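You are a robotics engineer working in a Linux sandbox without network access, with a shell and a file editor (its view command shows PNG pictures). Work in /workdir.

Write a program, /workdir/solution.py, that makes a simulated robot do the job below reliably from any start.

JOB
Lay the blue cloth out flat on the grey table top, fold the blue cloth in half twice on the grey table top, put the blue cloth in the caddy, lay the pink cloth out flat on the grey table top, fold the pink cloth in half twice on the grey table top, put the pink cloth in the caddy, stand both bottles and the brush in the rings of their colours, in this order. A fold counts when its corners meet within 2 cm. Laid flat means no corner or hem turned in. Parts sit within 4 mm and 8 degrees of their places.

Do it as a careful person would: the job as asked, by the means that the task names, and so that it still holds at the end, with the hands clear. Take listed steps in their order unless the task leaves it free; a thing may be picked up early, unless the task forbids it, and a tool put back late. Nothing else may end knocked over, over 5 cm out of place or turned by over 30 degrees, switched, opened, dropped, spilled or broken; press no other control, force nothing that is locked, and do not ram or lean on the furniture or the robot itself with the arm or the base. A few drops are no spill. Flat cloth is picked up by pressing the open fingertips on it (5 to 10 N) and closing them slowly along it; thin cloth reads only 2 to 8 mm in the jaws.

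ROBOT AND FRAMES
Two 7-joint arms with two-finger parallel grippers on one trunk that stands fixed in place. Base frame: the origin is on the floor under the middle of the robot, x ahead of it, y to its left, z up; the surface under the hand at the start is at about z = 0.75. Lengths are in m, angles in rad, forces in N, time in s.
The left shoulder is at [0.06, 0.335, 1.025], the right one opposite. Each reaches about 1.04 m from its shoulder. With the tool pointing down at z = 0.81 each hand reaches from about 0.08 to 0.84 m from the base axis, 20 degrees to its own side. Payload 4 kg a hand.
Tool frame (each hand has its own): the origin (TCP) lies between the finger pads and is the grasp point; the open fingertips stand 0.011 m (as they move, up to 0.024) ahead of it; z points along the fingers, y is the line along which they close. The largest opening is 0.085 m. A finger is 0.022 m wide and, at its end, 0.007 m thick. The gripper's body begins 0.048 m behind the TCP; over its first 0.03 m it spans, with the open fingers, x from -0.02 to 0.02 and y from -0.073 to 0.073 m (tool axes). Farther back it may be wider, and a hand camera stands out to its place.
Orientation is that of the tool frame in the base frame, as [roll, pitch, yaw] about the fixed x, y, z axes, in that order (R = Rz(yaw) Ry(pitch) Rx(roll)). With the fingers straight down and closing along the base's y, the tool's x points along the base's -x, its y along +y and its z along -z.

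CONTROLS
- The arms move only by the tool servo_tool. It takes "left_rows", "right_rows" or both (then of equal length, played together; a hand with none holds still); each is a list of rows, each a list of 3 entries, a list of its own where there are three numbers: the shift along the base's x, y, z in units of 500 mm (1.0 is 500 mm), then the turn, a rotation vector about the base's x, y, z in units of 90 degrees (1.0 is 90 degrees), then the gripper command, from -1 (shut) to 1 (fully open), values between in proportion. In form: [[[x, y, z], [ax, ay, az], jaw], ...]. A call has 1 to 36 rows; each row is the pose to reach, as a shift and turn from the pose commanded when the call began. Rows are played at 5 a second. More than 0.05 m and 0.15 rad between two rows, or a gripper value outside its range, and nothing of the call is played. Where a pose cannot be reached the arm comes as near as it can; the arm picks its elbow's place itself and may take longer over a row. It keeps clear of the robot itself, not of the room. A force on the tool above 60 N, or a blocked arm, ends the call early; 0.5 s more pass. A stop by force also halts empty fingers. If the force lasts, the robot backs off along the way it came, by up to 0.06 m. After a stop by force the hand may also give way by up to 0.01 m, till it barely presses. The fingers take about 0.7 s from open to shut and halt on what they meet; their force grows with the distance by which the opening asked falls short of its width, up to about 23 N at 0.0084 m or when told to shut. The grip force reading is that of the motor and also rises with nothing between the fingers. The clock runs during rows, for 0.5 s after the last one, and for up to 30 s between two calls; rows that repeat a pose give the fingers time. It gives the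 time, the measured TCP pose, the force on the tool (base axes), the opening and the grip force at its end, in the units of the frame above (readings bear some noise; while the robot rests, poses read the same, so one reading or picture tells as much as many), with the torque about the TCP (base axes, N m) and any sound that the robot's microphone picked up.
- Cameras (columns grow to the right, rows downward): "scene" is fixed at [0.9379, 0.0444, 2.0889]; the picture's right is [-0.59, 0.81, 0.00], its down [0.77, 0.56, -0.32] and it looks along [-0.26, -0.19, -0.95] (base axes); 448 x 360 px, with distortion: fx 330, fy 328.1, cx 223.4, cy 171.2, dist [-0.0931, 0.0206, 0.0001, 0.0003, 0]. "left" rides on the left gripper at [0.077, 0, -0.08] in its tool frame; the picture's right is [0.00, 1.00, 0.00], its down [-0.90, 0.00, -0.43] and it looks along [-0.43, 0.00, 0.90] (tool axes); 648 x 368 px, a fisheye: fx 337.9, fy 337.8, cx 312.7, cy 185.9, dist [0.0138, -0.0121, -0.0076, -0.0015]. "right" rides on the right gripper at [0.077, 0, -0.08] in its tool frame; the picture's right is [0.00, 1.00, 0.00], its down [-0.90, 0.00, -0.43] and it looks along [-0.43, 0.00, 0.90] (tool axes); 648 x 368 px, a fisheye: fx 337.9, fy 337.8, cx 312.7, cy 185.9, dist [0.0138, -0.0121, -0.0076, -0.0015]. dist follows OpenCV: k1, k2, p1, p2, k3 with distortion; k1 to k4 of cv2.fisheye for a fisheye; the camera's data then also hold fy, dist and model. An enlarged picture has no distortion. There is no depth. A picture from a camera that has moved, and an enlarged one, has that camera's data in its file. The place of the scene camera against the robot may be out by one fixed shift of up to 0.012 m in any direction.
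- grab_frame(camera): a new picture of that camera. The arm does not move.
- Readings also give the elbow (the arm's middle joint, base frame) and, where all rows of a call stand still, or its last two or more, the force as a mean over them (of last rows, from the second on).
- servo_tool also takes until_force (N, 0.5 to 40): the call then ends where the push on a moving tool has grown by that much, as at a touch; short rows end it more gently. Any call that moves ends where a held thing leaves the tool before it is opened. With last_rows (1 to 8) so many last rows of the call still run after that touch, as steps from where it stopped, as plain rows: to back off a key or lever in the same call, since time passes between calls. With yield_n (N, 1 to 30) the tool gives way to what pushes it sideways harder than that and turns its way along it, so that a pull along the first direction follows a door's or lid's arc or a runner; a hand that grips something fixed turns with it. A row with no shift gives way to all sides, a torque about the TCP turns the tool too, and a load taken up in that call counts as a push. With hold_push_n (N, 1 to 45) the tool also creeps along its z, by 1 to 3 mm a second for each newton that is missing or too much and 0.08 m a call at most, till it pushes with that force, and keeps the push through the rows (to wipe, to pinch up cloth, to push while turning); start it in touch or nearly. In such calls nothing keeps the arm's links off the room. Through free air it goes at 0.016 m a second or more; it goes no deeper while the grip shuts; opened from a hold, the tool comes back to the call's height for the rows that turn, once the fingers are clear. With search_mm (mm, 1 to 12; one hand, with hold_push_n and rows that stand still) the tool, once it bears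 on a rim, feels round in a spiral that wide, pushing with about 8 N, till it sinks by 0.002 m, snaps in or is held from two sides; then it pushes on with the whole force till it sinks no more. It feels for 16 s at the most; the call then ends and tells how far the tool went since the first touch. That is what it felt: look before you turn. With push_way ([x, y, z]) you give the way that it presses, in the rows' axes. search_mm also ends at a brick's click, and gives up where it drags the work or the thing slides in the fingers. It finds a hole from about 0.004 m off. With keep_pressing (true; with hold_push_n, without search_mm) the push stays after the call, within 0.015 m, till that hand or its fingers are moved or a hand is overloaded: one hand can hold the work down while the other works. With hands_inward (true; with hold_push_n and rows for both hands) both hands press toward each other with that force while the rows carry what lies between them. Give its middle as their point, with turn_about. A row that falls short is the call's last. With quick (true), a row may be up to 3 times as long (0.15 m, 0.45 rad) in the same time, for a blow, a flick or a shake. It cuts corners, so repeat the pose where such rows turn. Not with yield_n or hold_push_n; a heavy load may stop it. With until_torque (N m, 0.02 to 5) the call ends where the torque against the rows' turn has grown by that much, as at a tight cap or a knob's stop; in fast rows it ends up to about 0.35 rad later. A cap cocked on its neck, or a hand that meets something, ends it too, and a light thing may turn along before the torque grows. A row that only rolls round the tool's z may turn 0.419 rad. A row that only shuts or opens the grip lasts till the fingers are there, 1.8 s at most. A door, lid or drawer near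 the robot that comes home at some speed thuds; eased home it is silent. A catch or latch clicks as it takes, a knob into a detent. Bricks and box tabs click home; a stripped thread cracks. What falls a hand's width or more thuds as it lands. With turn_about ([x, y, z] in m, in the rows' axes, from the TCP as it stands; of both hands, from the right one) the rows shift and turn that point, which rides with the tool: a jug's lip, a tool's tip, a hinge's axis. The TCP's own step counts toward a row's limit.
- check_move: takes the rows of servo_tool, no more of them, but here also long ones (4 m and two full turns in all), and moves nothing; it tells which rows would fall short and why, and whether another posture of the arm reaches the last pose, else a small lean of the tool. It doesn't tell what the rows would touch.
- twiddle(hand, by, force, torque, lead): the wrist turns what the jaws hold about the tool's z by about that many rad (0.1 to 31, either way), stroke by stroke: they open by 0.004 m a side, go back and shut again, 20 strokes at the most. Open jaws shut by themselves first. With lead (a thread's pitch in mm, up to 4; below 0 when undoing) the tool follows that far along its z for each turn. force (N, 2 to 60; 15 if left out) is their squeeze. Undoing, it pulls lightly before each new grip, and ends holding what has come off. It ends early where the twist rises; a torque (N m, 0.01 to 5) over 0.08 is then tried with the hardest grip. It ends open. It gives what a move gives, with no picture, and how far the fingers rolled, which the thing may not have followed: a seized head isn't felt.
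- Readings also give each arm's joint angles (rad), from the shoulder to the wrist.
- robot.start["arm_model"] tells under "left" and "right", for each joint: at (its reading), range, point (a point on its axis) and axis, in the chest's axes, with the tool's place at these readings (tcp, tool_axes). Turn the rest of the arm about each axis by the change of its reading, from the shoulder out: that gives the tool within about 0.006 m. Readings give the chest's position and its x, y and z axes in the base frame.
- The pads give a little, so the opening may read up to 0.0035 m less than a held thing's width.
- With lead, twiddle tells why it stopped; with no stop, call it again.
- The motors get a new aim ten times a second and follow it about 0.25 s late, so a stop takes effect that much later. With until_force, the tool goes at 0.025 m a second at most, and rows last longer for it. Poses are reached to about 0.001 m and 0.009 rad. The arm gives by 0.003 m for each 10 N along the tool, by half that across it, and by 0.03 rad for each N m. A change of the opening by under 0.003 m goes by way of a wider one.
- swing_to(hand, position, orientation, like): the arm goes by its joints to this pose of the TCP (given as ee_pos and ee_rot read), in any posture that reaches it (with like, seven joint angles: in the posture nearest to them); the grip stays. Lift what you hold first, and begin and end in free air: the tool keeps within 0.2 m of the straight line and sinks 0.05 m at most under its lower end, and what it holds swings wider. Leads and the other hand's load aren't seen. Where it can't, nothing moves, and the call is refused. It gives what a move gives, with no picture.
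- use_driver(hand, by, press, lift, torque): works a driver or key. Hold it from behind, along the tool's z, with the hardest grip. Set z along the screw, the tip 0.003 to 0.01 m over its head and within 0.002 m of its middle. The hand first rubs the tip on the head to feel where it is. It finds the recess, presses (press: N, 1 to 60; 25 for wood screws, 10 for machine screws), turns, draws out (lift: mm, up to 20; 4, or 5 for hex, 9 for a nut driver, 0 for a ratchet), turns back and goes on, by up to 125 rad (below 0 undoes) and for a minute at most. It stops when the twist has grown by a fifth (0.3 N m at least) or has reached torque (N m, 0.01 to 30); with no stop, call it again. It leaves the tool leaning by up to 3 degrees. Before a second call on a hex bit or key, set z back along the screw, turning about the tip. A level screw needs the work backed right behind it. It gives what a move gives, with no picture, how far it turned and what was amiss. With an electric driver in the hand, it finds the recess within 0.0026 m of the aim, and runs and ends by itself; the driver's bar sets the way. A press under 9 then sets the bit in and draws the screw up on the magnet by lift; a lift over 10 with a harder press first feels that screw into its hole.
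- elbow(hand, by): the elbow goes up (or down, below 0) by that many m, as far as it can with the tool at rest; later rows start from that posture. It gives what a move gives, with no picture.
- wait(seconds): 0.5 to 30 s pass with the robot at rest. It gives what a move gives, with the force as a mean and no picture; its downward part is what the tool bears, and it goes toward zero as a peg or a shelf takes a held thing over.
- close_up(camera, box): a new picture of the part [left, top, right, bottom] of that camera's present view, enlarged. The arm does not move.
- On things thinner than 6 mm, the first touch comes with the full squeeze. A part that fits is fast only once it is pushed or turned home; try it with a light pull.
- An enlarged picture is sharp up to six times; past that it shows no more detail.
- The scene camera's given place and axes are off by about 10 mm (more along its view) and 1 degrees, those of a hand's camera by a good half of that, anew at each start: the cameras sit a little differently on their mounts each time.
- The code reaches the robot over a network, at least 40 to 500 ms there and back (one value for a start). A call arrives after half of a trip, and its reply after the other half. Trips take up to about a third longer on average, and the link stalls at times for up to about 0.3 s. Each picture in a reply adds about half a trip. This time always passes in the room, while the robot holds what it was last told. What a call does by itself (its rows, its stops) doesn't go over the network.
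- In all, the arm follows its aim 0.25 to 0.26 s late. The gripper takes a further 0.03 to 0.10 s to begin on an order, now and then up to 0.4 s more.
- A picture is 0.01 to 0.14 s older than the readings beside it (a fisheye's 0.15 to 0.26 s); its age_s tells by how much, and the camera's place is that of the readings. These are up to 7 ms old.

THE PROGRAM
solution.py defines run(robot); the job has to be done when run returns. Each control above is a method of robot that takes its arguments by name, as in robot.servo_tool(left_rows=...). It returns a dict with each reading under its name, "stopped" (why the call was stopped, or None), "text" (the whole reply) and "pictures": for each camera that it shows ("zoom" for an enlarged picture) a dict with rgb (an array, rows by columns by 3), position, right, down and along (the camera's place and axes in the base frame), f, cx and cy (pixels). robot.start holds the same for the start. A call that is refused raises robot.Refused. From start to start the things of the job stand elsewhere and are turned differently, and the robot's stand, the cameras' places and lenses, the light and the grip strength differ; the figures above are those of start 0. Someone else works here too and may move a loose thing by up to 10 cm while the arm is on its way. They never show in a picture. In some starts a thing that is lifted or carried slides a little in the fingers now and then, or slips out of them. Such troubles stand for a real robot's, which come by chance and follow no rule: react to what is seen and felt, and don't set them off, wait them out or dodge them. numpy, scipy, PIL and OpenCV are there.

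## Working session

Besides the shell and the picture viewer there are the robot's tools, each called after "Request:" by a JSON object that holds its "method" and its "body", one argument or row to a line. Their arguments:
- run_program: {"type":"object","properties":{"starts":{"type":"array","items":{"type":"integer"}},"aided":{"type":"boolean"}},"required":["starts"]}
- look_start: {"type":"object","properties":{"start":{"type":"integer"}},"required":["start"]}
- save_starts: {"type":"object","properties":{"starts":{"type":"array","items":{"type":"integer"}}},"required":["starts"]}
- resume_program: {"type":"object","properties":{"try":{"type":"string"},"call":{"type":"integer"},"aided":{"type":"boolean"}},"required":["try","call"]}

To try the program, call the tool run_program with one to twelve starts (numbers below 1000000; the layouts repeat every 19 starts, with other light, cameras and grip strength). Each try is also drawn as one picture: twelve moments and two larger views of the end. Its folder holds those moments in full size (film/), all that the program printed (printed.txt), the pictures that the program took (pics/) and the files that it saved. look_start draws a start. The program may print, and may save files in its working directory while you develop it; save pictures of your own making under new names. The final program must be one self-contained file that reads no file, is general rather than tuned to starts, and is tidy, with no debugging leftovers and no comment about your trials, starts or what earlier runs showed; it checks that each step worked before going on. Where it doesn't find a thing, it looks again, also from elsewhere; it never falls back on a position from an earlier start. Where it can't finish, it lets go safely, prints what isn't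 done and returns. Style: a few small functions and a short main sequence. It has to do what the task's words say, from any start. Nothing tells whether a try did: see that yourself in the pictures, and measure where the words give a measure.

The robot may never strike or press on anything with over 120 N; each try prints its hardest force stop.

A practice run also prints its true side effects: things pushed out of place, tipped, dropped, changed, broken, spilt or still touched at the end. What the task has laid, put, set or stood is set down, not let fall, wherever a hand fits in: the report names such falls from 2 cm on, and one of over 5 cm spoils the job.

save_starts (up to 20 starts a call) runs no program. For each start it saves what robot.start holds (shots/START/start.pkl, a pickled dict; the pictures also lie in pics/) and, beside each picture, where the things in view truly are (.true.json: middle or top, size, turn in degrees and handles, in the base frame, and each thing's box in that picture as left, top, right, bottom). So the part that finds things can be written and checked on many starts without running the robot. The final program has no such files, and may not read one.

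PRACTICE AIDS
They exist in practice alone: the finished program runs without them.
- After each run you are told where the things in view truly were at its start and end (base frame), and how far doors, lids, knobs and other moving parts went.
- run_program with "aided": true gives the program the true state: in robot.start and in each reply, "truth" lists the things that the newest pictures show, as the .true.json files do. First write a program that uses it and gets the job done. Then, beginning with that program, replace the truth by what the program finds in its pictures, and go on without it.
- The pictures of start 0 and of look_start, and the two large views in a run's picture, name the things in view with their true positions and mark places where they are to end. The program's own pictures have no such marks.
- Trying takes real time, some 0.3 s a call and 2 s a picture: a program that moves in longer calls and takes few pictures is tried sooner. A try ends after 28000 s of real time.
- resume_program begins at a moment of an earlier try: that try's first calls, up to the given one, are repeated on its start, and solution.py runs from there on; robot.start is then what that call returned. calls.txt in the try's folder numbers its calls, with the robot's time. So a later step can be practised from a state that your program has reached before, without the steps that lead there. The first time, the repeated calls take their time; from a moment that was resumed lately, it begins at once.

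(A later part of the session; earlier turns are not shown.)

```bash
cd /workdir && wc -l solution.py && sed -n 1,420p solution.py
```

```text
1258 solution.py
"""Flattens, folds and stows two cloths, then stands two bottles and a brush in their rings.

A pose is [x, y, z of the shut fingertips, yaw, tip toward x, tip toward y, opening], its angles in degrees.
"""
import itertools
import re
from collections import namedtuple
from contextlib import suppress

import cv2
import numpy as np
from scipy.ndimage import gaussian_filter1d, minimum_filter1d
from scipy.optimize import least_squares, minimize
from scipy.spatial.transform import Rotation

TABLE = 0.75
OPEN = 0.085
HANDS = ("left", "right")
SIDE = {"left": 1, "right": -1}
OTHER = {"left": "right", "right": "left"}
SHOULDER = {hand: np.array([0.06, 0.335 * SIDE[hand], 1.025]) for hand in HANDS}
ARM_LENGTH, FOLDED_ARM, HAND_LENGTH, FINGERTIP, FINGER = 0.715, 0.255, 0.334, 0.024, 0.022
X, Y, Z = np.eye(3)
# Side offset and yaw of a resting hand. A high yaw keeps the left elbow in, clear of the wall.
REST = {"left": (0.23, 250), "right": (-0.3, -150)}
BRISK = dict(speed=0.35, spin=16, quick=True)


class Unfinished(Exception):
    """A step of the job could not be done."""


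# ---------------------------------------------------------------- geometry

def norm(v):
    return np.linalg.norm(v, axis=-1)


def unit(v):
    return np.asarray(v, float) / (norm(v)[..., None] + 1e-12)


def across(v):
    return np.array([-v[1], v[0]])


def heading(degrees):
    return np.array([np.cos(np.radians(degrees)), np.sin(np.radians(degrees))])


def bearing(v):
    return np.degrees(np.arctan2(v[1], v[0]))


def rotated(v, degrees):
    return norm(v) * heading(bearing(v) + degrees)


def nearest(angle, to, period=360):
    return to + (angle - to + period / 2) % period - period / 2


def at(xy, height):
    return np.array([xy[0], xy[1], TABLE + height])


def attitude(yaw, tip_x=0.0, tip_y=0.0):
    """Fingers down, then tipped; at yaw 0 they close along y and the camera is on the robot's side."""
    return (Rotation.from_rotvec([tip_y, -tip_x, 0], degrees=True)
            * Rotation.from_euler("ZY", [yaw, 180], degrees=True))


def make_pose(xy, height, yaw, tip=(0, 0), opening=0.0):
    return np.array([*at(xy, height), yaw, *tip, opening])


def changed(pose, shift=(0, 0), rise=0.0, tip=(0, 0), opening=None):
    return pose + [*shift, rise, 0, *tip, 0 if opening is None else opening - pose[6]]


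def outward(hand, xy):
    return unit(np.asarray(xy[:2]) - SHOULDER[hand][:2])


def behind(pose, distance):
    return pose[:3] - distance * attitude(*pose[3:6]).apply(Z)


def stretch(hand, pose):
    return norm(behind(pose, HAND_LENGTH) - SHOULDER[hand])


def in_reach(hand, pose):
    return FOLDED_ARM < stretch(hand, pose) < ARM_LENGTH


def reaching(hand, pose):
    """The pose with the fingers tipped away from the shoulder as far as it takes to reach it."""
    poses = [changed(pose, tip=tip * outward(hand, pose)) for tip in range(0, 70, 3)]
    return next((pose for pose in poses if stretch(hand, pose) < ARM_LENGTH), poses[-1])


def handy(hand, xy, yaw):
    """A yaw that closes the fingers as nearly that way as the wrist allows with the elbow kept in."""
    most = 320 + SIDE[hand] * bearing(outward(hand, xy))
    return SIDE[hand] * np.clip(nearest(SIDE[hand] * yaw, (205 + most) / 2, 180), 205, most)


# ---------------------------------------------------------------- the robot

class Rig:
    """The robot, with the commanded pose of each hand and the measured error of each camera mount."""

    def __init__(self, robot):
        self.robot, self.reply = robot, robot.start
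        self.pose, self.mount, self.last_picture = {}, {}, None
        self.between = self.reply["left_ee_pos"][1] - REST["left"][0]
        for hand in HANDS:
            yaw = SIDE[hand] * (160 - np.degrees(self.reply[hand + "_joint angles"][6]))
            self.read_pose(hand, yaw, min(OPEN, self.width(hand)))

    def width(self, hand):
        return self.reply[hand + "_width"]

    def measured(self, hand):
        turn = Rotation.from_euler("xyz", self.reply[hand + "_ee_rot"])
        return self.reply[hand + "_ee_pos"] + FINGERTIP * turn.apply(Z), turn

    def read_pose(self, hand, near_yaw, opening):
        place, turn = self.measured(hand)
        fingers = turn.apply(Z)
        tip = unit(fingers[:2]) * np.degrees(np.arccos(np.clip(-fingers[2], -1, 1)))
        yaw = bearing((attitude(0) * attitude(0, *tip).inv() * turn).apply(-X))
        self.pose[hand] = np.array([*place, nearest(yaw, near_yaw), *tip, opening])

    def miss(self, hand, pose):
        """How far the hand is from a pose, a turn counted over a lever of 0.13 m."""
        place, turn = self.measured(hand)
        return max(norm(place - pose[:3]), 0.13 * (turn * attitude(*pose[3:6]).inv()).magnitude())

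    def rows(self, paths):
        def row(start, pose):
            turn = (attitude(*pose[3:6]) * attitude(*start[3:6]).inv()).as_rotvec()
            shift, jaw = behind(pose, FINGERTIP) - behind(start, FINGERTIP), np.clip(2 * pose[6] / OPEN - 1, -1, 1)
            return [(shift / 0.5).tolist(), (turn / (np.pi / 2)).tolist(), float(jaw)]
        return {hand + "_rows": [row(self.pose[hand], pose) for pose in path] for hand, path in paths.items()}

    def sampled(self, paths, speed, spin):
        paths = {hand: np.vstack([self.pose[hand], *path]) for hand, path in paths.items()}
        legs = np.array([np.diff(path, axis=0) for path in paths.values()])
        counts = np.maximum(norm(legs[..., :3]) * 5 / speed, norm(legs[..., 3:6]) / spin).max(axis=0)
        knots = np.r_[0, np.cumsum(np.maximum(1, np.ceil(counts)))]
        return {hand: np.array([np.interp(np.arange(1, knots[-1] + 1), knots, c) for c in path.T]).T
                for hand, path in paths.items()}

    def move(self, paths, speed=0.22, spin=7, **options):
        """Takes one hand or both through their lists of poses; tells whether they arrived.

        Fingers that press on cloth go on if some of it slips from between them."""
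        paths = self.sampled(paths, speed, spin)
        self.reply = self.robot.servo_tool(**self.rows({hand: path[:36] for hand, path in paths.items()}), **options)
        stop = self.reply["stopped"] or ""
        for hand, path in paths.items():
            self.pose[hand] = last = path[:36][-1]
            settled = speed <= 0.1 or f"{hand} hand" in self.reply["text"]
            if stop or self.miss(hand, last) > (0.0018 if settled else 0.008):
                self.read_pose(hand, last[3], last[6])
        slip = "hold_push_n" in options and re.search(r"row (\d+).*left the tool", stop)
        if stop and not slip:
            return False
        remains = {hand: path[int(slip[1]) if slip else 36:] for hand, path in paths.items()}
        if any(map(len, remains.values())):
            return self.move(remains, speed, spin, **options)
        return all(self.miss(hand, path[-1]) < 0.012 for hand, path in paths.items())

    def wait(self, seconds):
        self.reply = self.robot.wait(seconds=seconds)

    def raise_elbow(self, hand):
        with suppress(self.robot.Refused):
            self.reply = self.robot.elbow(hand=hand, by=0.15)

    def picture(self, camera, box=None):
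        reply = self.robot.close_up(camera=camera, box=box) if box else self.robot.grab_frame(camera=camera)
        self.last_picture = remounted(reply["pictures"]["zoom" if box else camera], self.mount.get(camera, np.zeros(6)))
        return self.last_picture


def rest_pose(rig, hand):
    return make_pose((0.52, rig.between + REST[hand][0]), 0.26, REST[hand][1], opening=OPEN)


def travel(rig, goals, height=0.12):
    """Takes hands up, over and down to their goals, and a hand with none to rest; tells whether they arrived."""
    resting = [h for h in HANDS if h not in goals and rig.miss(h, rest_pose(rig, h)) > 0.02]
    ends = {h: goals.get(h, rest_pose(rig, h)) for h in HANDS}

    def above(hand, poses):
        pose, gap = poses[hand], (poses[hand] - poses[OTHER[hand]])[:2]
        return reaching(hand, changed(pose, unit(gap) * max(0, 0.2 - norm(gap)) / 2, max(0, TABLE + height - pose[2])))
    paths = {h: [above(h, rig.pose), above(h, ends), ends[h]] for h in [*goals, *resting]}
    if paths:
        rig.move(paths, **BRISK)
    for hand in resting:
        straighten(rig, hand)
    return all(rig.miss(hand, goal) < 0.012 for hand, goal in goals.items())


def straighten(rig, hand):
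    """Swings a resting arm back to a plain posture if its elbow has wandered."""
    pose, joints = rest_pose(rig, hand), rig.reply[hand + "_joint angles"]
    if rig.miss(hand, pose) > 0.02 or joints[1] < 0.1 or not -0.6 < joints[2] < 1.4:
        with suppress(rig.robot.Refused):
            rig.reply = rig.robot.swing_to(hand=hand, position=behind(pose, FINGERTIP).tolist(),
                                           orientation=attitude(*pose[3:6]).as_euler("xyz").tolist(),
                                           like=[0.3, 0.4, 0.1, 1.4, 0, 1.35, float(np.radians(160 - abs(pose[3])))])
        rig.read_pose(hand, pose[3], rig.pose[hand][6])


# ---------------------------------------------------------------- cameras

CAMERA_ON_TOOL = np.array([0.077, 0.0, -0.08 - FINGERTIP])
WIDE, NARROW = [130, 30, 496, 230], [170, 20, 456, 240]
LEFT_VIEW = dict(yaw=180, slant=(-5, 14), distance=0.36)
# Hue, its tolerance and the least saturation, in OpenCV's units.
COLOURS = {"blue": (106, 9, 95), "pink": (169, 9, 50),
           "teal": (87, 8, 75), "red": (1, 5, 85), "yellow": (23, 7, 100)}


def axes(pic):
    return np.array([pic["right"], pic["down"], pic["along"]])


def remounted(pic, error):
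    """The picture with its camera shifted and turned by the error of the mount."""
    right, down, along = Rotation.from_rotvec(error[3:]).as_matrix().T @ axes(pic)
    return dict(pic, position=pic["position"] + error[:3] @ axes(pic), right=right, down=down, along=along)


def lens(pic):
    matrix = np.array([[pic["f"], 0, pic["cx"]], [0, pic.get("fy", pic["f"]), pic["cy"]], [0, 0, 1]])
    return cv2.fisheye if pic.get("model") == "fisheye" else cv2, matrix, np.array(pic.get("dist", [0.0] * 4))


def rays(pic, pixels):
    model, matrix, dist = lens(pic)
    flat = model.undistortPoints(np.asarray(pixels, float).reshape(-1, 1, 2), matrix, dist).reshape(-1, 2)
    return unit(flat @ axes(pic)[:2] + pic["along"])


def on_plane(pic, pixels, height):
    way = rays(pic, pixels)
    return (pic["position"] + way * (TABLE + height - pic["position"][2]) / np.minimum(way[:, 2:], -0.01))[:, :2]


def pixels_of(pic, points):
    """Where points are in a picture that has no distortion."""
    seen = (points - pic["position"]) @ axes(pic).T
    return pic["f"] * seen[..., :2] / np.maximum(seen[..., 2:], 0.01) + [pic["cx"], pic["cy"]]


def colour_mask(pic, colour):
    """Pixels of that colour, after the cast that the grey things show is taken out."""
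    rgb = cv2.GaussianBlur(pic["rgb"], (0, 0), 0.8)
    grey = cv2.inRange(cv2.cvtColor(rgb, cv2.COLOR_RGB2HSV), (0, 0, 50), (180, 80, 245))
    cast = np.array(cv2.mean(rgb, grey)[:3]) + 1
    hsv = cv2.cvtColor((rgb * (cast.min() / cast)).astype(np.uint8), cv2.COLOR_RGB2HSV).astype(int)
    hue, tolerance, saturation = COLOURS[colour]
    near = np.abs((hsv[..., 0] - hue + 90) % 180 - 90) <= tolerance
    return (near & (hsv[..., 1] >= saturation) & (hsv[..., 2] >= 18)).astype(np.uint8)


def view(rig, hand, xy, distance=0.42, yaw=90, slant=(0, 0), box=WIDE):
    """A hand camera's picture of a place on the table, from as nearly above as the arm reaches."""
    def pose(extra):
        tip = slant + extra * outward(hand, xy) - 15 * heading(yaw * SIDE[hand])
        gaze = attitude(yaw * SIDE[hand], *tip).apply(CAMERA_ON_TOOL + distance * np.array([-0.259, 0, 0.966]))
        return np.array([*(at(xy, 0) - gaze), yaw * SIDE[hand], *tip, OPEN])
    poses = [pose(extra) for extra in range(0, 46, 3)]
    goal = next((p for p in poses if stretch(hand, p) < ARM_LENGTH), poses[-1])
    travel(rig, {hand: goal})
    rig.wait(0.5)
    return rig.picture(hand, box)


def outlooks(rig, xy):
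    """The hands' pictures of the table round xy, from one place after another."""
    for shift in ((0, 0), (0, -0.15), (-0.15, 0), (0.15, 0), (0, 0.3), (0, 0.6)):
        spot = np.add(xy, np.multiply(shift, (1, np.sign(rig.between - xy[1]))))
        yield view(rig, "left", spot, **LEFT_VIEW) if spot[1] > rig.between + 0.1 else view(rig, "right", spot)


def features(pic):
    grey = cv2.createCLAHE(4.0, (8, 8)).apply(cv2.cvtColor(pic["rgb"], cv2.COLOR_RGB2GRAY))
    points, codes = cv2.SIFT_create(4000, contrastThreshold=0.01).detectAndCompute(grey, None)
    return np.array([point.pt for point in points]), codes


def matches(first, second):
    pairs = [a for a, b in cv2.BFMatcher().knnMatch(first[1], second[1], 2) if a.distance < 0.75 * b.distance]
    return first[0][[m.queryIdx for m in pairs]], second[0][[m.trainIdx for m in pairs]]


def calibrate(rig, hand, xy):
    """Finds the mount error with which four views of the cloth's weave at xy agree."""
    yaws = (30, 80, 130, 200) if hand == "right" else (290, 255, 215, 175)
    views = zip((0.3, 0.24, 0.36, 0.27), yaws, ((20, 0), (0, -10 * SIDE[hand]), (0, 0), (-8, 0)))
    pics = [view(rig, hand, xy, *style, NARROW) for style in views]
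    found = [features(pic) for pic in pics]
    pairs = [(i, j, *matches(found[i], found[j])) for i, j in itertools.combinations(range(len(pics)), 2)]

    def gaps(error):
        true = [remounted(pic, error) for pic in pics]
        return np.concatenate([0.05 * error] + [
            unit(np.cross(rays(true[i], a), rays(true[j], b))) @ (true[i]["position"] - true[j]["position"])
            for i, j, a, b in pairs if len(a)])
    error = np.zeros(6)
    for scale in (0.003, 0.0005):
        error = least_squares(gaps, error, loss="cauchy", f_scale=scale).x
    if np.sum(np.abs(gaps(error)) < 0.0005) > 100 and norm(error[:3]) < 0.035 and norm(error[3:]) < 0.05:
        rig.mount[hand] = error


# ---------------------------------------------------------------- seeing cloth

CLOTH = 0.26  # side of a cloth
STEP = 0.002  # spacing of the points of an outline
NEAR, FAR, RIGHT, LEFT = [3, 0], [2, 1], [0, 1], [2, 3]  # the sides of a box, the left hand's corner first


def area(outline):
    return cv2.contourArea(outline.astype(np.float32))


def middle(outline):
    return (outline.min(axis=0) + outline.max(axis=0)) / 2


def depth_in(outline, xy):
    return cv2.pointPolygonTest(outline.astype(np.float32), (float(xy[0]), float(xy[1])), True)


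def cloth_outline(pic, colour, height=0.003):
    """The cloth's outline on the table, anticlockwise, and whether all of it is in the picture."""
    mask = cv2.morphologyEx(colour_mask(pic, colour), cv2.MORPH_CLOSE, np.ones((3, 3)))
    blobs = cv2.findContours(mask, cv2.RETR_EXTERNAL, cv2.CHAIN_APPROX_NONE)[0]
    if not blobs:
        return None, False
    pixels = max(blobs, key=cv2.contourArea)[:, 0]
    points = on_plane(pic, gaussian_filter1d(pixels.astype(float), 1.0, axis=0, mode="wrap"), height)
    if area(points) < 0.003:
        return None, False
    run = np.r_[0, np.cumsum(norm(np.diff(points, axis=0)))]
    outline = np.array([np.interp(np.arange(0, run[-1], STEP), run, c) for c in points.T]).T
    return outline, pixels.min() > 0 and (pixels < np.array(mask.shape[::-1]) - 1).all()


def locate_cloth(rig, colour):
    """Roughly where the cloth lies, by the scene camera or else by looking about with the hands."""
    travel(rig, {})
    for pic in itertools.chain([rig.picture("scene")], outlooks(rig, (0.55, rig.between + 0.25))):
        outline, _ = cloth_outline(pic, colour, 0.015)
        if outline is not None:
            return middle(outline)
    raise Unfinished(f"the {colour} cloth is not to be seen")


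def see_cloth(rig, colour, xy, hand="right"):
    """The outline of the cloth, which is expected near xy."""
    for _ in range(4):
        outline, whole = cloth_outline(view(rig, hand, xy, **(LEFT_VIEW if hand == "left" else {})), colour)
        if whole and norm(middle(outline) - xy) < 0.08:
            return outline
        xy = locate_cloth(rig, colour) if outline is None else middle(outline)
    raise Unfinished(f"there is no clear view of the {colour} cloth")


def tips(outline):
    """The outline's tips: the index, the likeness to a corner (0 to 1) and the way into the cloth."""
    def angles(reach):
        back, ahead = (np.roll(outline, k, axis=0) - outline for k in (reach, -reach))
        return (bearing(back.T) - bearing(ahead.T)) % 360
    fine, plain, broad = angles(4), angles(9), angles(22)
    found = np.flatnonzero((plain == minimum_filter1d(plain, 17, mode="wrap")) & (plain < 145))
    unlike = (np.maximum(0, fine - 105) / 35) ** 2 + ((plain - 88) / 40) ** 2 + ((broad - 88) / 35) ** 2
    into = unit(gaussian_filter1d(outline, 10, axis=0, mode="wrap") - outline)
    return [(i, 1 / (1 + unlike[i]), into[i]) for i in found]


def fit_box(outline):
    """Corners of the four straight sides that fit the outline: near right, far right, far left, near left."""
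    centre, size, angle = cv2.minAreaRect(outline.astype(np.float32))
    ways = [heading(nearest(angle, 0, 90) + turn) for turn in (180, 270, 0, 90)]
    lines = []
    for way in ways:
        out, along = (outline - centre) @ way, (outline - centre) @ across(way)
        side = (out > 0) & (np.abs(along) < 0.8 * np.abs(along).max())
        if side.sum() < 2:
            side = out > 0
        dx, dy, x, y = cv2.fitLine(outline[side].astype(np.float32) * 1000, cv2.DIST_L1, 0, 0.01, 0.001).ravel()
        lines.append(np.cross([x / 1000, y / 1000, 1], [dx, dy, 0]))
    meets = np.cross(lines, np.roll(lines, -1, axis=0))
    return meets[:, :2] / (meets[:, 2:] + 1e-12)


def box_faults(outline, box):
    """The length of each side, the gap at each corner, and the outline's largest stray from the box."""
    sides = norm(box - np.roll(box, -1, axis=0))
    gaps = np.array([norm(outline - corner).min() for corner in box])
    return sides, gaps, max(abs(depth_in(box, point)) for point in outline)


def bluntness(outline, way):
    """How much the outline's tip in that direction falls short of a square corner."""
    offsets = outline - outline[np.argmax(outline @ way)]
    back, aside = -offsets @ way, offsets @ across(way)
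    flanks = [(back > 0.008) & (back < 0.022) & (sign * aside > 0) for sign in (1, -1)]
    return np.mean([np.mean((np.abs(aside) - back)[flank]) for flank in flanks if flank.any()])
```

```bash
cd /workdir && sed -n 420,860p solution.py
```

```text
def shading(pic, box, i):
    """How much darker than its surroundings the cloth is, from a corner of its box inward in steps of half a mm."""
    grid = box[i] + np.indices((130, 130)).T @ unit(box[[i - 1, i - 3]] - box[i]) / 2000
    pixels = pixels_of(pic, np.insert(grid, 2, TABLE + 0.003, axis=2)).astype(np.float32)
    light = np.log(cv2.remap(pic["rgb"], pixels, None, cv2.INTER_LINEAR).sum(axis=2) + 10.0)
    return cv2.GaussianBlur(light, (0, 0), 3.7) - cv2.GaussianBlur(light, (0, 0), 1.2)


def darkest_line(shade, length, angles):
    lines = [cv2.ellipse(np.zeros((41, 41)), (20, 20), (length // 2, 0), angle, 0, 360, 1) for angle in angles]
    return max(cv2.filter2D(shade, -1, line / line.sum(), borderType=cv2.BORDER_CONSTANT).max() for line in lines)


def parting(pic, outline, i):
    """How far the layers part at a corner of a folded cloth, 1 being too far: by a notch, a hem set back or an ear."""
    box = fit_box(outline)
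    shade = shading(pic, box, i)
    signs = (norm(outline - box[i]).min() / 0.009, darkest_line(shade[29:, 29:], 40, range(0, 180, 6)) / 0.038,
             darkest_line(shade[6:70, 6:70], 28, range(115, 156, 5)) / 0.11)
    return max(signs)


# ---------------------------------------------------------------- handling cloth

ROOM = 0.16  # from the middle of the cloth's place to where the fingers would come too near the caddy
PINCH = 0.05  # opening with which a pinch begins
SHUTTING = np.array([1, 1, *np.linspace(1, 0, 8), 0])


def holders(rig):
    """The hands that are shut on cloth."""
    return [hand for hand in HANDS if rig.pose[hand][6] == 0 and rig.width(hand) > 0.0008]


def leaning(xy, yaw, back, lean, opening=0.0):
    """Fingertips on the table at xy, the wrist leaning toward `back`."""
    return make_pose(xy, 0.011 * abs(np.sin(np.radians(lean))), yaw, -lean * back, opening)


def grip_pose(hand, xy, back, leans):
    """A pinch at xy that closes across `back`, with the first of the leans that the arm reaches."""
    yaw = handy(hand, xy, bearing(back))
    poses = [leaning(xy, yaw, heading(nearest(yaw, bearing(back), 180)), lean, PINCH) for lean in leans]
    return next((pose for pose in poses if FOLDED_ARM < stretch(hand, pose) < ARM_LENGTH), None)


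def pinch_spot(outline, tip, way):
    """Where to pinch near a tip, closing across `way`, so that the inner finger stands on cloth."""
    offsets = np.arange(-0.07, 0.071, STEP)
    for inset in (0.018, 0.024, 0.03, 0.036, 0.042):
        on = [s for s in offsets if depth_in(outline, tip + inset * way + s * across(way)) > 0]
        if len(on) * STEP > 0.038:
            break
    if not on:
        return tip + 0.02 * unit(middle(outline) - tip)
    offset = on[0] + 0.009 if abs(on[0]) < abs(on[-1]) else on[-1] - 0.009
    return tip + inset * way + offset * across(way)


def pair_poses(rig, outline, pair):
    """Pinches at a pair of tips, the wrists leaning apart, or None if the hands cannot."""
    way = unit(pair[0] - pair[1])
    spots = [pinch_spot(outline, tip, -SIDE[hand] * way) for hand, tip in zip(HANDS, pair)]
    gap = norm(spots[0] - spots[1])
    leans = [*np.arange(np.interp(gap, (0.09, 0.16), (12, 4)), 32, 4), *([0, -6, -12] if gap > 0.19 else [])]
    poses = {hand: grip_pose(hand, xy, SIDE[hand] * way, leans) for hand, xy in zip(HANDS, spots)}
    feasible = way[1] > 0.55 and spots[1][1] > rig.between - ROOM and all(pose is not None for pose in poses.values())
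    return poses if feasible else None


def drawn_back(opening):
    """How far open fingertips stand behind shut ones."""
    return 0.013 * (max(0, opening - 0.015) / 0.07) ** 2


def gather(rig, paths, shift=(0, 0)):
    """Presses the open fingertips down and shuts them along these poses; gives the hands that then hold cloth."""
    paths = {h: [changed(pose, rise=0.002 - drawn_back(pose[6])) for pose in path] for h, path in paths.items()}
    rig.move({h: path[:1] for h, path in paths.items()}, speed=0.05)
    rig.move({h: [changed(pose, rise=rig.pose[h][2] - path[0][2]) for pose in path] for h, path in paths.items()},
             hold_push_n=9)
    rig.move({h: [changed(rig.pose[h], shift, 0.02)] for h in paths}, speed=0.1)
    return holders(rig)


def approach(rig, poses):
    """Brings hands just above these poses, by way of their rest if they must; tells whether they got there."""
    goals = {hand: changed(pose, rise=0.03) for hand, pose in poses.items()}
    return travel(rig, goals) or (travel(rig, {}) and travel(rig, goals))


def pinch(rig, poses):
    if not approach(rig, poses):
        return []
    return gather(rig, {h: [changed(pose, opening=opening) for opening in PINCH * SHUTTING] for h, pose in poses.items()})


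def withdraw(rig, hand):
    """Takes an empty hand away from the other one, which stays."""
    away = unit((rig.pose[hand] - rig.pose[OTHER[hand]])[:2])
    rig.move({hand: [reaching(hand, changed(rig.pose[hand], 0.06 * away, 0.06, opening=PINCH)),
                     changed(rest_pose(rig, hand), (0, 0.08 * SIDE[hand]))]}, **BRISK)


def let_go(rig, hands, way, opening=0.035, stroke=0.045, sink=0.0):
    """Opens away from the cloth and strokes the held hem out along `way` with the inner finger."""
    stations = ((0, 0), (0, 0), (stroke, -sink), (stroke, -sink), (stroke, 0.03))
    rig.move({h: [changed(rig.pose[h], (opening / 2 + shift) * way, rise, opening=opening) for shift, rise in stations]
              for h in hands}, speed=0.07)


def trail(rig, hand, start, end):
    """Lets the cloth hang from one hand, then draws it out on the table from start to end."""
    way, yaw = unit(end - start), handy(hand, end, bearing(end - start) + 90)
    up = changed(rig.pose[hand], 0.25 * (start - rig.pose[hand][:2]), 0.22)
    top = make_pose(start, 0.37, yaw, 25 * outward(hand, start))
    if rig.move({hand: [reaching(hand, up), reaching(hand, top)]}, spin=12, quick=True):
        rig.move({hand: [reaching(hand, make_pose(end - 0.03 * way, 0.036, yaw)),
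                         reaching(hand, make_pose(end, 0.009, yaw))]}, speed=0.18)
    let_go(rig, [hand], way)


def lay_down(rig, place):
    """Draws the cloth out at its place if a hand still holds it."""
    for hand in holders(rig)[:1]:
        withdraw(rig, OTHER[hand])
        trail(rig, hand, place + [0, 0.03 - 0.14 * SIDE[hand]], place + [0, 0.03 + 0.12 * SIDE[hand]])


def spread(rig, place, front):
    """Lifts the cloth with both hands, pulls it taut and draws it onto the table over the front edge."""
    top, far = (place[0] - 0.06, CLOTH + 0.03, 0), place[0] + CLOTH / 2

    def pose(hand, gap, lean, x, height, tip):
        y = place[1] + max(0, gap - 0.22) / 2 + SIDE[hand] * gap / 2
        return make_pose((x, y), height, 270 * SIDE[hand], (tip, -lean * SIDE[hand]))

    def path(hand, gap, stations):
        lean = next((lean for lean in range(8, 26, 2) if in_reach(hand, pose(hand, gap, lean, far + 0.04, 0.04, 0))), 26)
        return [reaching(hand, pose(hand, gap, lean, *station)) for station in stations]

    def move(gap, *stations, **options):
        return rig.move({hand: path(hand, gap, stations) for hand in HANDS}, **options)

    def apart():
        return norm(rig.pose["left"][:2] - rig.pose["right"][:2])
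    if move(apart(), (top[0], 0.22, 0), top):
        if apart() < 0.16:
            rig.wait(0.5)
        move(1.36 * CLOTH, top, speed=0.025, until_force=3)
    if len(holders(rig)) == 2 and move(apart() - 0.006, (front - 0.05, 0.27, -15), (front - 0.05, 0.18, -20),
                                       (far - 0.07, 0.026, 0), (far - 0.025, 0.006, 0), speed=0.15):
        let_go(rig, HANDS, X[:2])


def best_single(rig, outline, hand, dice):
    """A pinch for one hand across the likeliest corner within its reach."""
    centre = middle(outline)
    ranked = sorted(tips(outline), key=lambda tip: -tip[1] - 3 * norm(outline[tip[0]] - centre) - dice())
    spots = [(outline[i] + 0.03 * into, into) for i, _, into in ranked if outline[i, 1] > rig.between - ROOM]
    for xy, way in [*spots, (centre, outward(hand, centre))]:
        pose = grip_pose(hand, xy, -way if way @ outward(hand, xy) > 0 else way, range(0, 25, 4))
        if pose is not None:
            return {hand: pose}
    return None


def likely_pairs(outline, last, dice):
    """Pairs of tips, the left one first, by their likelihood of being neighbouring corners other than those held last."""
    choices, found = [], sorted(tips(outline), key=lambda tip: -outline[tip[0], 1])
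    for (i, first, _), (j, second, _) in itertools.combinations(found, 2):
        gap, abreast = norm(outline[i] - outline[j]), unit(outline[i] - outline[j])[1]
        if gap > 0.14:
            straight = gap / (STEP * min((j - i) % len(outline), (i - j) % len(outline)))
            again = sum(norm(last - outline[k]).min() < 0.06 for k in (i, j)) if len(last) else 0
            choices.append((first + second + 2 * straight + 1 / (1 + ((gap - 0.25) / 0.05) ** 2)
                            + 0.25 * abreast - (0, 0.2, 1.5)[again] + dice(), outline[[i, j]]))
    return [pair for _, pair in sorted(choices, key=lambda choice: -choice[0])]


def pick_cloth(rig, colour):
    """Pinches the cloth where it lies, the elbow kept up and away from the wall; gives the hand that holds it."""
    random = np.random.default_rng(0)
    xy = locate_cloth(rig, colour)
    hand = "left" if xy[1] > rig.between - ROOM else "right"
    for attempt in range(6):
        rig.raise_elbow(hand)
        outline = see_cloth(rig, colour, xy, hand)
        xy, poses = middle(outline), best_single(rig, outline, hand, lambda: random.normal(0, 0.2 * attempt))
        rig.raise_elbow(hand)
        if poses and pinch(rig, poses):
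            return hand
    raise Unfinished(f"the {colour} cloth could not be picked up")


# ---------------------------------------------------------------- taking and laying an edge

JUT = 0.009  # how far an edge juts over the table's front when it is taken
FLAP = 0.021  # an edge swept in over this width stands up between the fingers without doubling over
INSET = 0.016  # from a corner to the middle of the fingers
HOVER = 0.02  # height at which the fingers let an edge go
SCOOP = {"left": 20, "right": 28}  # greatest tilt with which a hand reaches under an edge


def feel_front(rig):
    """Where the table's front edge is, by touching it from the robot's side."""
    for y in (-0.06, 0.02):
        start = make_pose((0.22, y), -0.012, 0)
        if approach(rig, {"right": start}):
            rig.move({"right": [start, changed(start, (0.3, 0))]}, until_force=4)
            rig.move({"right": [rig.pose["right"]] * 10}, hold_push_n=7, push_way=X.tolist())
            edge, push = rig.measured("right")[0][0] + FINGER / 2, -rig.reply["right_wrist_force"][0]
            rig.move({"right": [changed(rig.pose["right"], (-0.01, 0), rise) for rise in (0, 0.04)]})
            if push > 3:
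                return edge
    raise Unfinished("the table's edge is not to be felt")


def ahead(corners):
    """The way across the edge between these corners, away from the robot."""
    return across(unit(corners[1] - corners[0]))


def spanning(goals, corners):
    """The two goals, drawn together or apart till the corners span them."""
    return goals.mean(axis=0) + (goals - goals.mean(axis=0)) * norm(corners[0] - corners[1]) / norm(goals[0] - goals[1])


def edge_grips(corners):
    """For each hand a pose on the edge between the corners, a little in from its own one."""
    way, gap = unit(corners[0] - corners[1]), norm(corners[0] - corners[1])
    lean = np.interp(gap, (0.13, 0.2), (10, 2))
    return {h: leaning(corner - INSET * SIDE[h] * way, nearest(bearing(way), 270 * SIDE[h], 180), SIDE[h] * way, lean)
            for h, corner in zip(HANDS, corners)}


def sweep(hand, clamp, way, depth, front):
    """Poses in which the inner finger stays on the cloth while the outer one turns its edge up.

    The hand rocks on the inner finger: the outer one begins below the table top, lifts the hem and passes above the table."""
    def pose(span, tilt, lean):
        opening = span * heading(tilt)[0]
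        shift, sink = opening / 2 * heading(tilt)
        return changed(clamp, -shift * way, FINGER / 2 * heading(lean)[1] - sink, tilt * way + [0, lean * SIDE[hand]], opening)

    def roomy(tilt, lean):
        start = pose(depth + 0.014, tilt, lean)
        return stretch(hand, start) > FOLDED_ARM and behind(start, HAND_LENGTH)[0] > 0.163

    postures = [(tilt, 0) for tilt in range(SCOOP[hand], 10, -1)] + [(10, lean) for lean in range(40)]
    scoop, lean = next((posture for posture in postures if roomy(*posture)), (10, 0))
    ledge = np.clip(clamp[0] - front, 0.012, depth)
    stages = (depth + 0.014, ledge + 0.011, ledge + 0.002, ledge - 0.001, 0), (scoop, scoop, 9, -12, 0)
    return [pose(*(np.interp(row, (1, 6, 12, 16, 18), values) for values in stages), lean) for row in range(20)]


def take_edge(rig, grips, way, depth, front):
    """Sweeps that much of an edge into the fingers, or a little more where it must; tells whether they hold it."""
    for extra in (0, 0.004, 0.01):
        paths = {h: sweep(h, changed(grip, (depth + extra) * way), way, depth + extra, front) for h, grip in grips.items()}
        if not extra and not approach(rig, {h: path[0] for h, path in paths.items()}):
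            break
        held = gather(rig, paths, 0.012 * way)
        grips = {h: grip for h, grip in grips.items() if h not in held}
        if not grips:
            return True
    return False


def lay_poses(goals, fall):
    """Where the hands must hold an edge that falls that far ahead of them, for its corners to land on the goals."""
    return {h: changed(grip, -fall * ahead(goals), HOVER) for h, grip in edge_grips(goals).items()}


def carry_edge(rig, paths):
    """Takes both hands along these poses; tells whether they kept the edge."""
    return rig.move({h: [reaching(h, pose) for pose in path] for h, path in paths.items()}, 0.12) and len(holders(rig)) == 2


def lay(rig, paths, way):
    """Carries the held edge along these poses and lets it fall along `way`; tells whether both hands kept it."""
    kept = carry_edge(rig, paths)
    if kept:
        let_go(rig, HANDS, way, opening=0.05, stroke=0.025, sink=0.008)
    return kept


# ---------------------------------------------------------------- flattening

def best_hem(outline, dice):
    """The turn that brings the likeliest whole hem toward the robot, or None unless the cloth lies nearly open."""
    box = fit_box(outline)
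    sides, gaps, _ = box_faults(outline, box)
    hems = []
    for i, bother in enumerate((0.012, 0.016, 0.012, 0)):
        ends = [i, (i + 1) % 4]
        bow = max(abs(depth_in(outline, xy)) for xy in np.linspace(*box[ends], 11)[2:-2])
        if abs(sides[i] - CLOTH) < 0.016 and gaps[ends].max() < 0.024 and bow < 0.006:
            hems.append((gaps[ends].sum() + abs(sides[i] - CLOTH) + bother + 0.03 * dice(), 90 - bearing(box[i] - box[ends[1]])))
    return nearest(min(hems)[1], 0) if hems and area(outline) > 0.75 * CLOTH ** 2 else None


def stroke_corner(rig, box, i, length, height):
    """Strokes a corner of the cloth outward and presses it down."""
    hand, way = HANDS[int(i < 2)], unit(unit(box[i] - box[i - 1]) + unit(box[i] - box[i - 3]))
    start, end = (reaching(hand, make_pose(box[i] - along * way, height, handy(hand, box[i], bearing(way) + 90)))
                  for along in (length, 0.003))
    if end[1] > rig.between - ROOM - 0.012 and approach(rig, {hand: start}):
        rig.move({hand: [start, end]}, speed=0.05)
        rig.move({hand: [rig.pose[hand]] * 15}, hold_push_n=6)


def stroke_corners(rig, outline):
    """Strokes open the corners of an open cloth that are turned in; tells whether there were any."""
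    box = fit_box(outline)
    sides, gaps, _ = box_faults(outline, box)
    turned = np.flatnonzero(((gaps > 0.01) | (ears(outline) > EAR)) & (gaps < 0.035) & (np.abs(sides - CLOTH).max() < 0.025))
    for i in turned:
        stroke_corner(rig, box, i, 0.025 + 2 * gaps[i], 0.003)
    return len(turned) > 0


def twirl(rig, colour, xy, goal, turn):
    """Presses the open fingertips on the cloth at xy, turns it and slides it to the goal; gives its outline then."""
    yaw = min(-80, bearing(outward("right", goal)) - 200 + abs(turn) / 2) - abs(turn) / 2
    drag(rig, {"right": [reaching("right", make_pose(spot, 0.003 - drawn_back(OPEN), yaw + angle / 2, opening=OPEN))
                         for spot, angle in ((xy, -turn), ((xy + goal) / 2, turn), (goal, turn))]})
    return see_cloth(rig, colour, goal)


def drag(rig, paths):
    """Presses lightly on the cloth at the first poses and draws it along the others."""
    if approach(rig, {h: path[0] for h, path in paths.items()}) and rig.move({h: path[:1] for h, path in paths.items()}, 0.05):
        rig.move(paths, speed=0.05, hold_push_n=4)
        rig.move({h: [changed(rig.pose[h], rise=0.03)] for h in paths}, speed=0.1)


def ears(outline):
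    box = fit_box(outline)
    return np.array([bluntness(outline, way) for way in unit(box - box.mean(axis=0))])


def is_flat(outline, ear):
    sides, gaps, stray = box_faults(outline, fit_box(outline))
    return np.abs(sides - CLOTH).max() < 0.011 and max(*gaps, stray) < 0.01 and ears(outline).max() < ear


def slide(rig, box, side, goal):
    """Presses the open fingertips on the cloth, turns that side toward the robot and slides its middle to the goal."""
    turn, pivot = nearest(90 - bearing(box[side[0]] - box[side[1]]), 0), box[NEAR].mean(axis=0) + 0.065 * ahead(box[NEAR])

    def turned(pose, angle):
        return np.r_[pivot + rotated(pose[:2] - pivot, angle), pose[2], pose[3] + angle, rotated(pose[4:6], angle), pose[6]]

    starts = {h: changed(grip, 0.065 * ahead(box[NEAR]), 0.003 - drawn_back(0.075), opening=0.075)
              for h, grip in edge_grips(box[NEAR]).items()}
    starts["right"][3] += 180 * (turn < -45)
    shift = goal - turned(make_pose(box[side].mean(axis=0), 0, 0), turn)[:2]
    early, shares = min(0, shift[0] + 0.02) * X[:2], np.linspace(0, 1, 2 + int(abs(turn) / 5))
    paths = {h: [changed(turned(starts[h], share * turn), share * early) for share in shares] for h in HANDS}
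    drag(rig, {h: [*path, changed(path[-1], shift - early)] for h, path in paths.items()})


def bring_to_edge(rig, colour, box, side, goal):
    """Slides the cloth till that side juts over the table's edge at the goal; gives its box then, or None.

    A jutting side droops and looks shorter than it is, so its place is reckoned from the far side."""
    width, depths = norm(box[side[0]] - box[side[1]]), norm(box[side] - box[np.subtract(side[::-1], 2)])
    for _ in range(3):
        slide(rig, box, side, goal)
        box, side = fit_box(see_cloth(rig, colour, goal + [depths.mean() / 2, 0])), NEAR
        hidden = depths - norm(box[NEAR] - box[FAR])
        if abs(norm(box[3] - box[0]) - width) > 0.015 or hidden.mean() > 0.02:
            break
        box[NEAR] -= np.clip(hidden.mean(), 0, 0.01) * ahead(box[NEAR])
        if np.abs(box[NEAR] - goal)[:, 0].max() < 0.0055:
            return box
    return None


def square_up(rig, colour, outline, place, front):
    """Lifts the cloth by its near hem and draws it onto the table over the front edge; tells whether that was done."""
    stations = ((front + 0.1, 0.15, 0), (front + 0.12, 0.27, 0), (front - 0.05, 0.26, -20), (front - 0.05, 0.16, -20),
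                (front + 0.1, 0.04, 0))
    missing = np.interp(box_faults(outline, fit_box(outline))[1][NEAR], (0.007, 0.025), (0, 0.025))
    box = bring_to_edge(rig, colour, fit_box(outline), NEAR, np.array([front - JUT, max(0, place[1] - 0.035)]))
    if box is None:
        return False
    corners = box[NEAR] + np.outer(missing * [-1, 1], Y[:2])
    ends = lay_poses(spanning(place + CLOTH / 2 * np.array([(1, 1), (1, -1)]), corners), FLAP)
    paths = {h: [*(changed(end, (x - end[0], 0), height - HOVER, (tip, 0)) for x, height, tip in stations), end]
             for h, end in ends.items()}
    return take_edge(rig, edge_grips(corners), ahead(corners), FLAP, front) and lay(rig, paths, X[:2])


def shake_out(rig, colour, outline, place, front, last, dice):
    """Spreads the cloth by its likeliest corners, first turning them abreast; gives the places where it let them go."""
    pairs = likely_pairs(outline, last, dice)
    if pairs and not pair_poses(rig, outline, pairs[0]):
        turn = nearest(90 - bearing(pairs[0][0] - pairs[0][1]), 0, 180)
        expected = place + [0.02, 0] + [rotated(tip - middle(outline), turn) for tip in pairs[0]]
        outline = twirl(rig, colour, middle(outline), place + [0.02, 0], turn)
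        pairs = sorted(likely_pairs(outline, [], dice), key=lambda pair: norm(pair - expected).sum())
    poses = next(filter(None, (pair_poses(rig, outline, pair) for pair in pairs)), best_single(rig, outline, "left", dice))
    if poses and len(pinch(rig, poses)) == 2:
        spread(rig, place, front)
        if not holders(rig):
            return np.array([rig.pose[h][:2] - [0.075, 0] for h in HANDS])
    return []


def flatten(rig, colour, place, front):
    """Spreads the cloth again and again, by ever better corners and at last by a hem, till it lies flat; gives its outline."""
    def dice():
        return random.normal(0, min(0.3, 0.04 * attempt))

    random, last, hems, squared, near_misses = np.random.default_rng(int(rig.reply["time"])), [], 0, False, 0
    for attempt in range(25):
        outline = see_cloth(rig, colour, place)
        if stroke_corners(rig, outline):
            outline = see_cloth(rig, colour, place)
        if squared and is_flat(outline, EAR + 0.0007 * near_misses):
            return outline
        turn, near_misses = best_hem(outline, dice) if hems < 4 else None, near_misses + squared
        if turn is None:
            last, hems, squared = shake_out(rig, colour, outline, place, front, last, dice), 0, False
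        else:
            if abs(turn) > 25:
                outline = twirl(rig, colour, middle(outline), place + [0.02, 0], turn)
            last, hems, squared = [], hems + 1, square_up(rig, colour, outline, place, front)
        lay_down(rig, place)
    raise Unfinished(f"the {colour} cloth does not lie flat")


# ---------------------------------------------------------------- folding and stowing

ARC = ((0.16, 0.05), (0.5, 0.075), (0.8, 0.052), (0.97, 0.028), (1, 0.016))  # share of the way, and rise, of a folding hand


def side_below(rig, hand, colour, corner, way):
```

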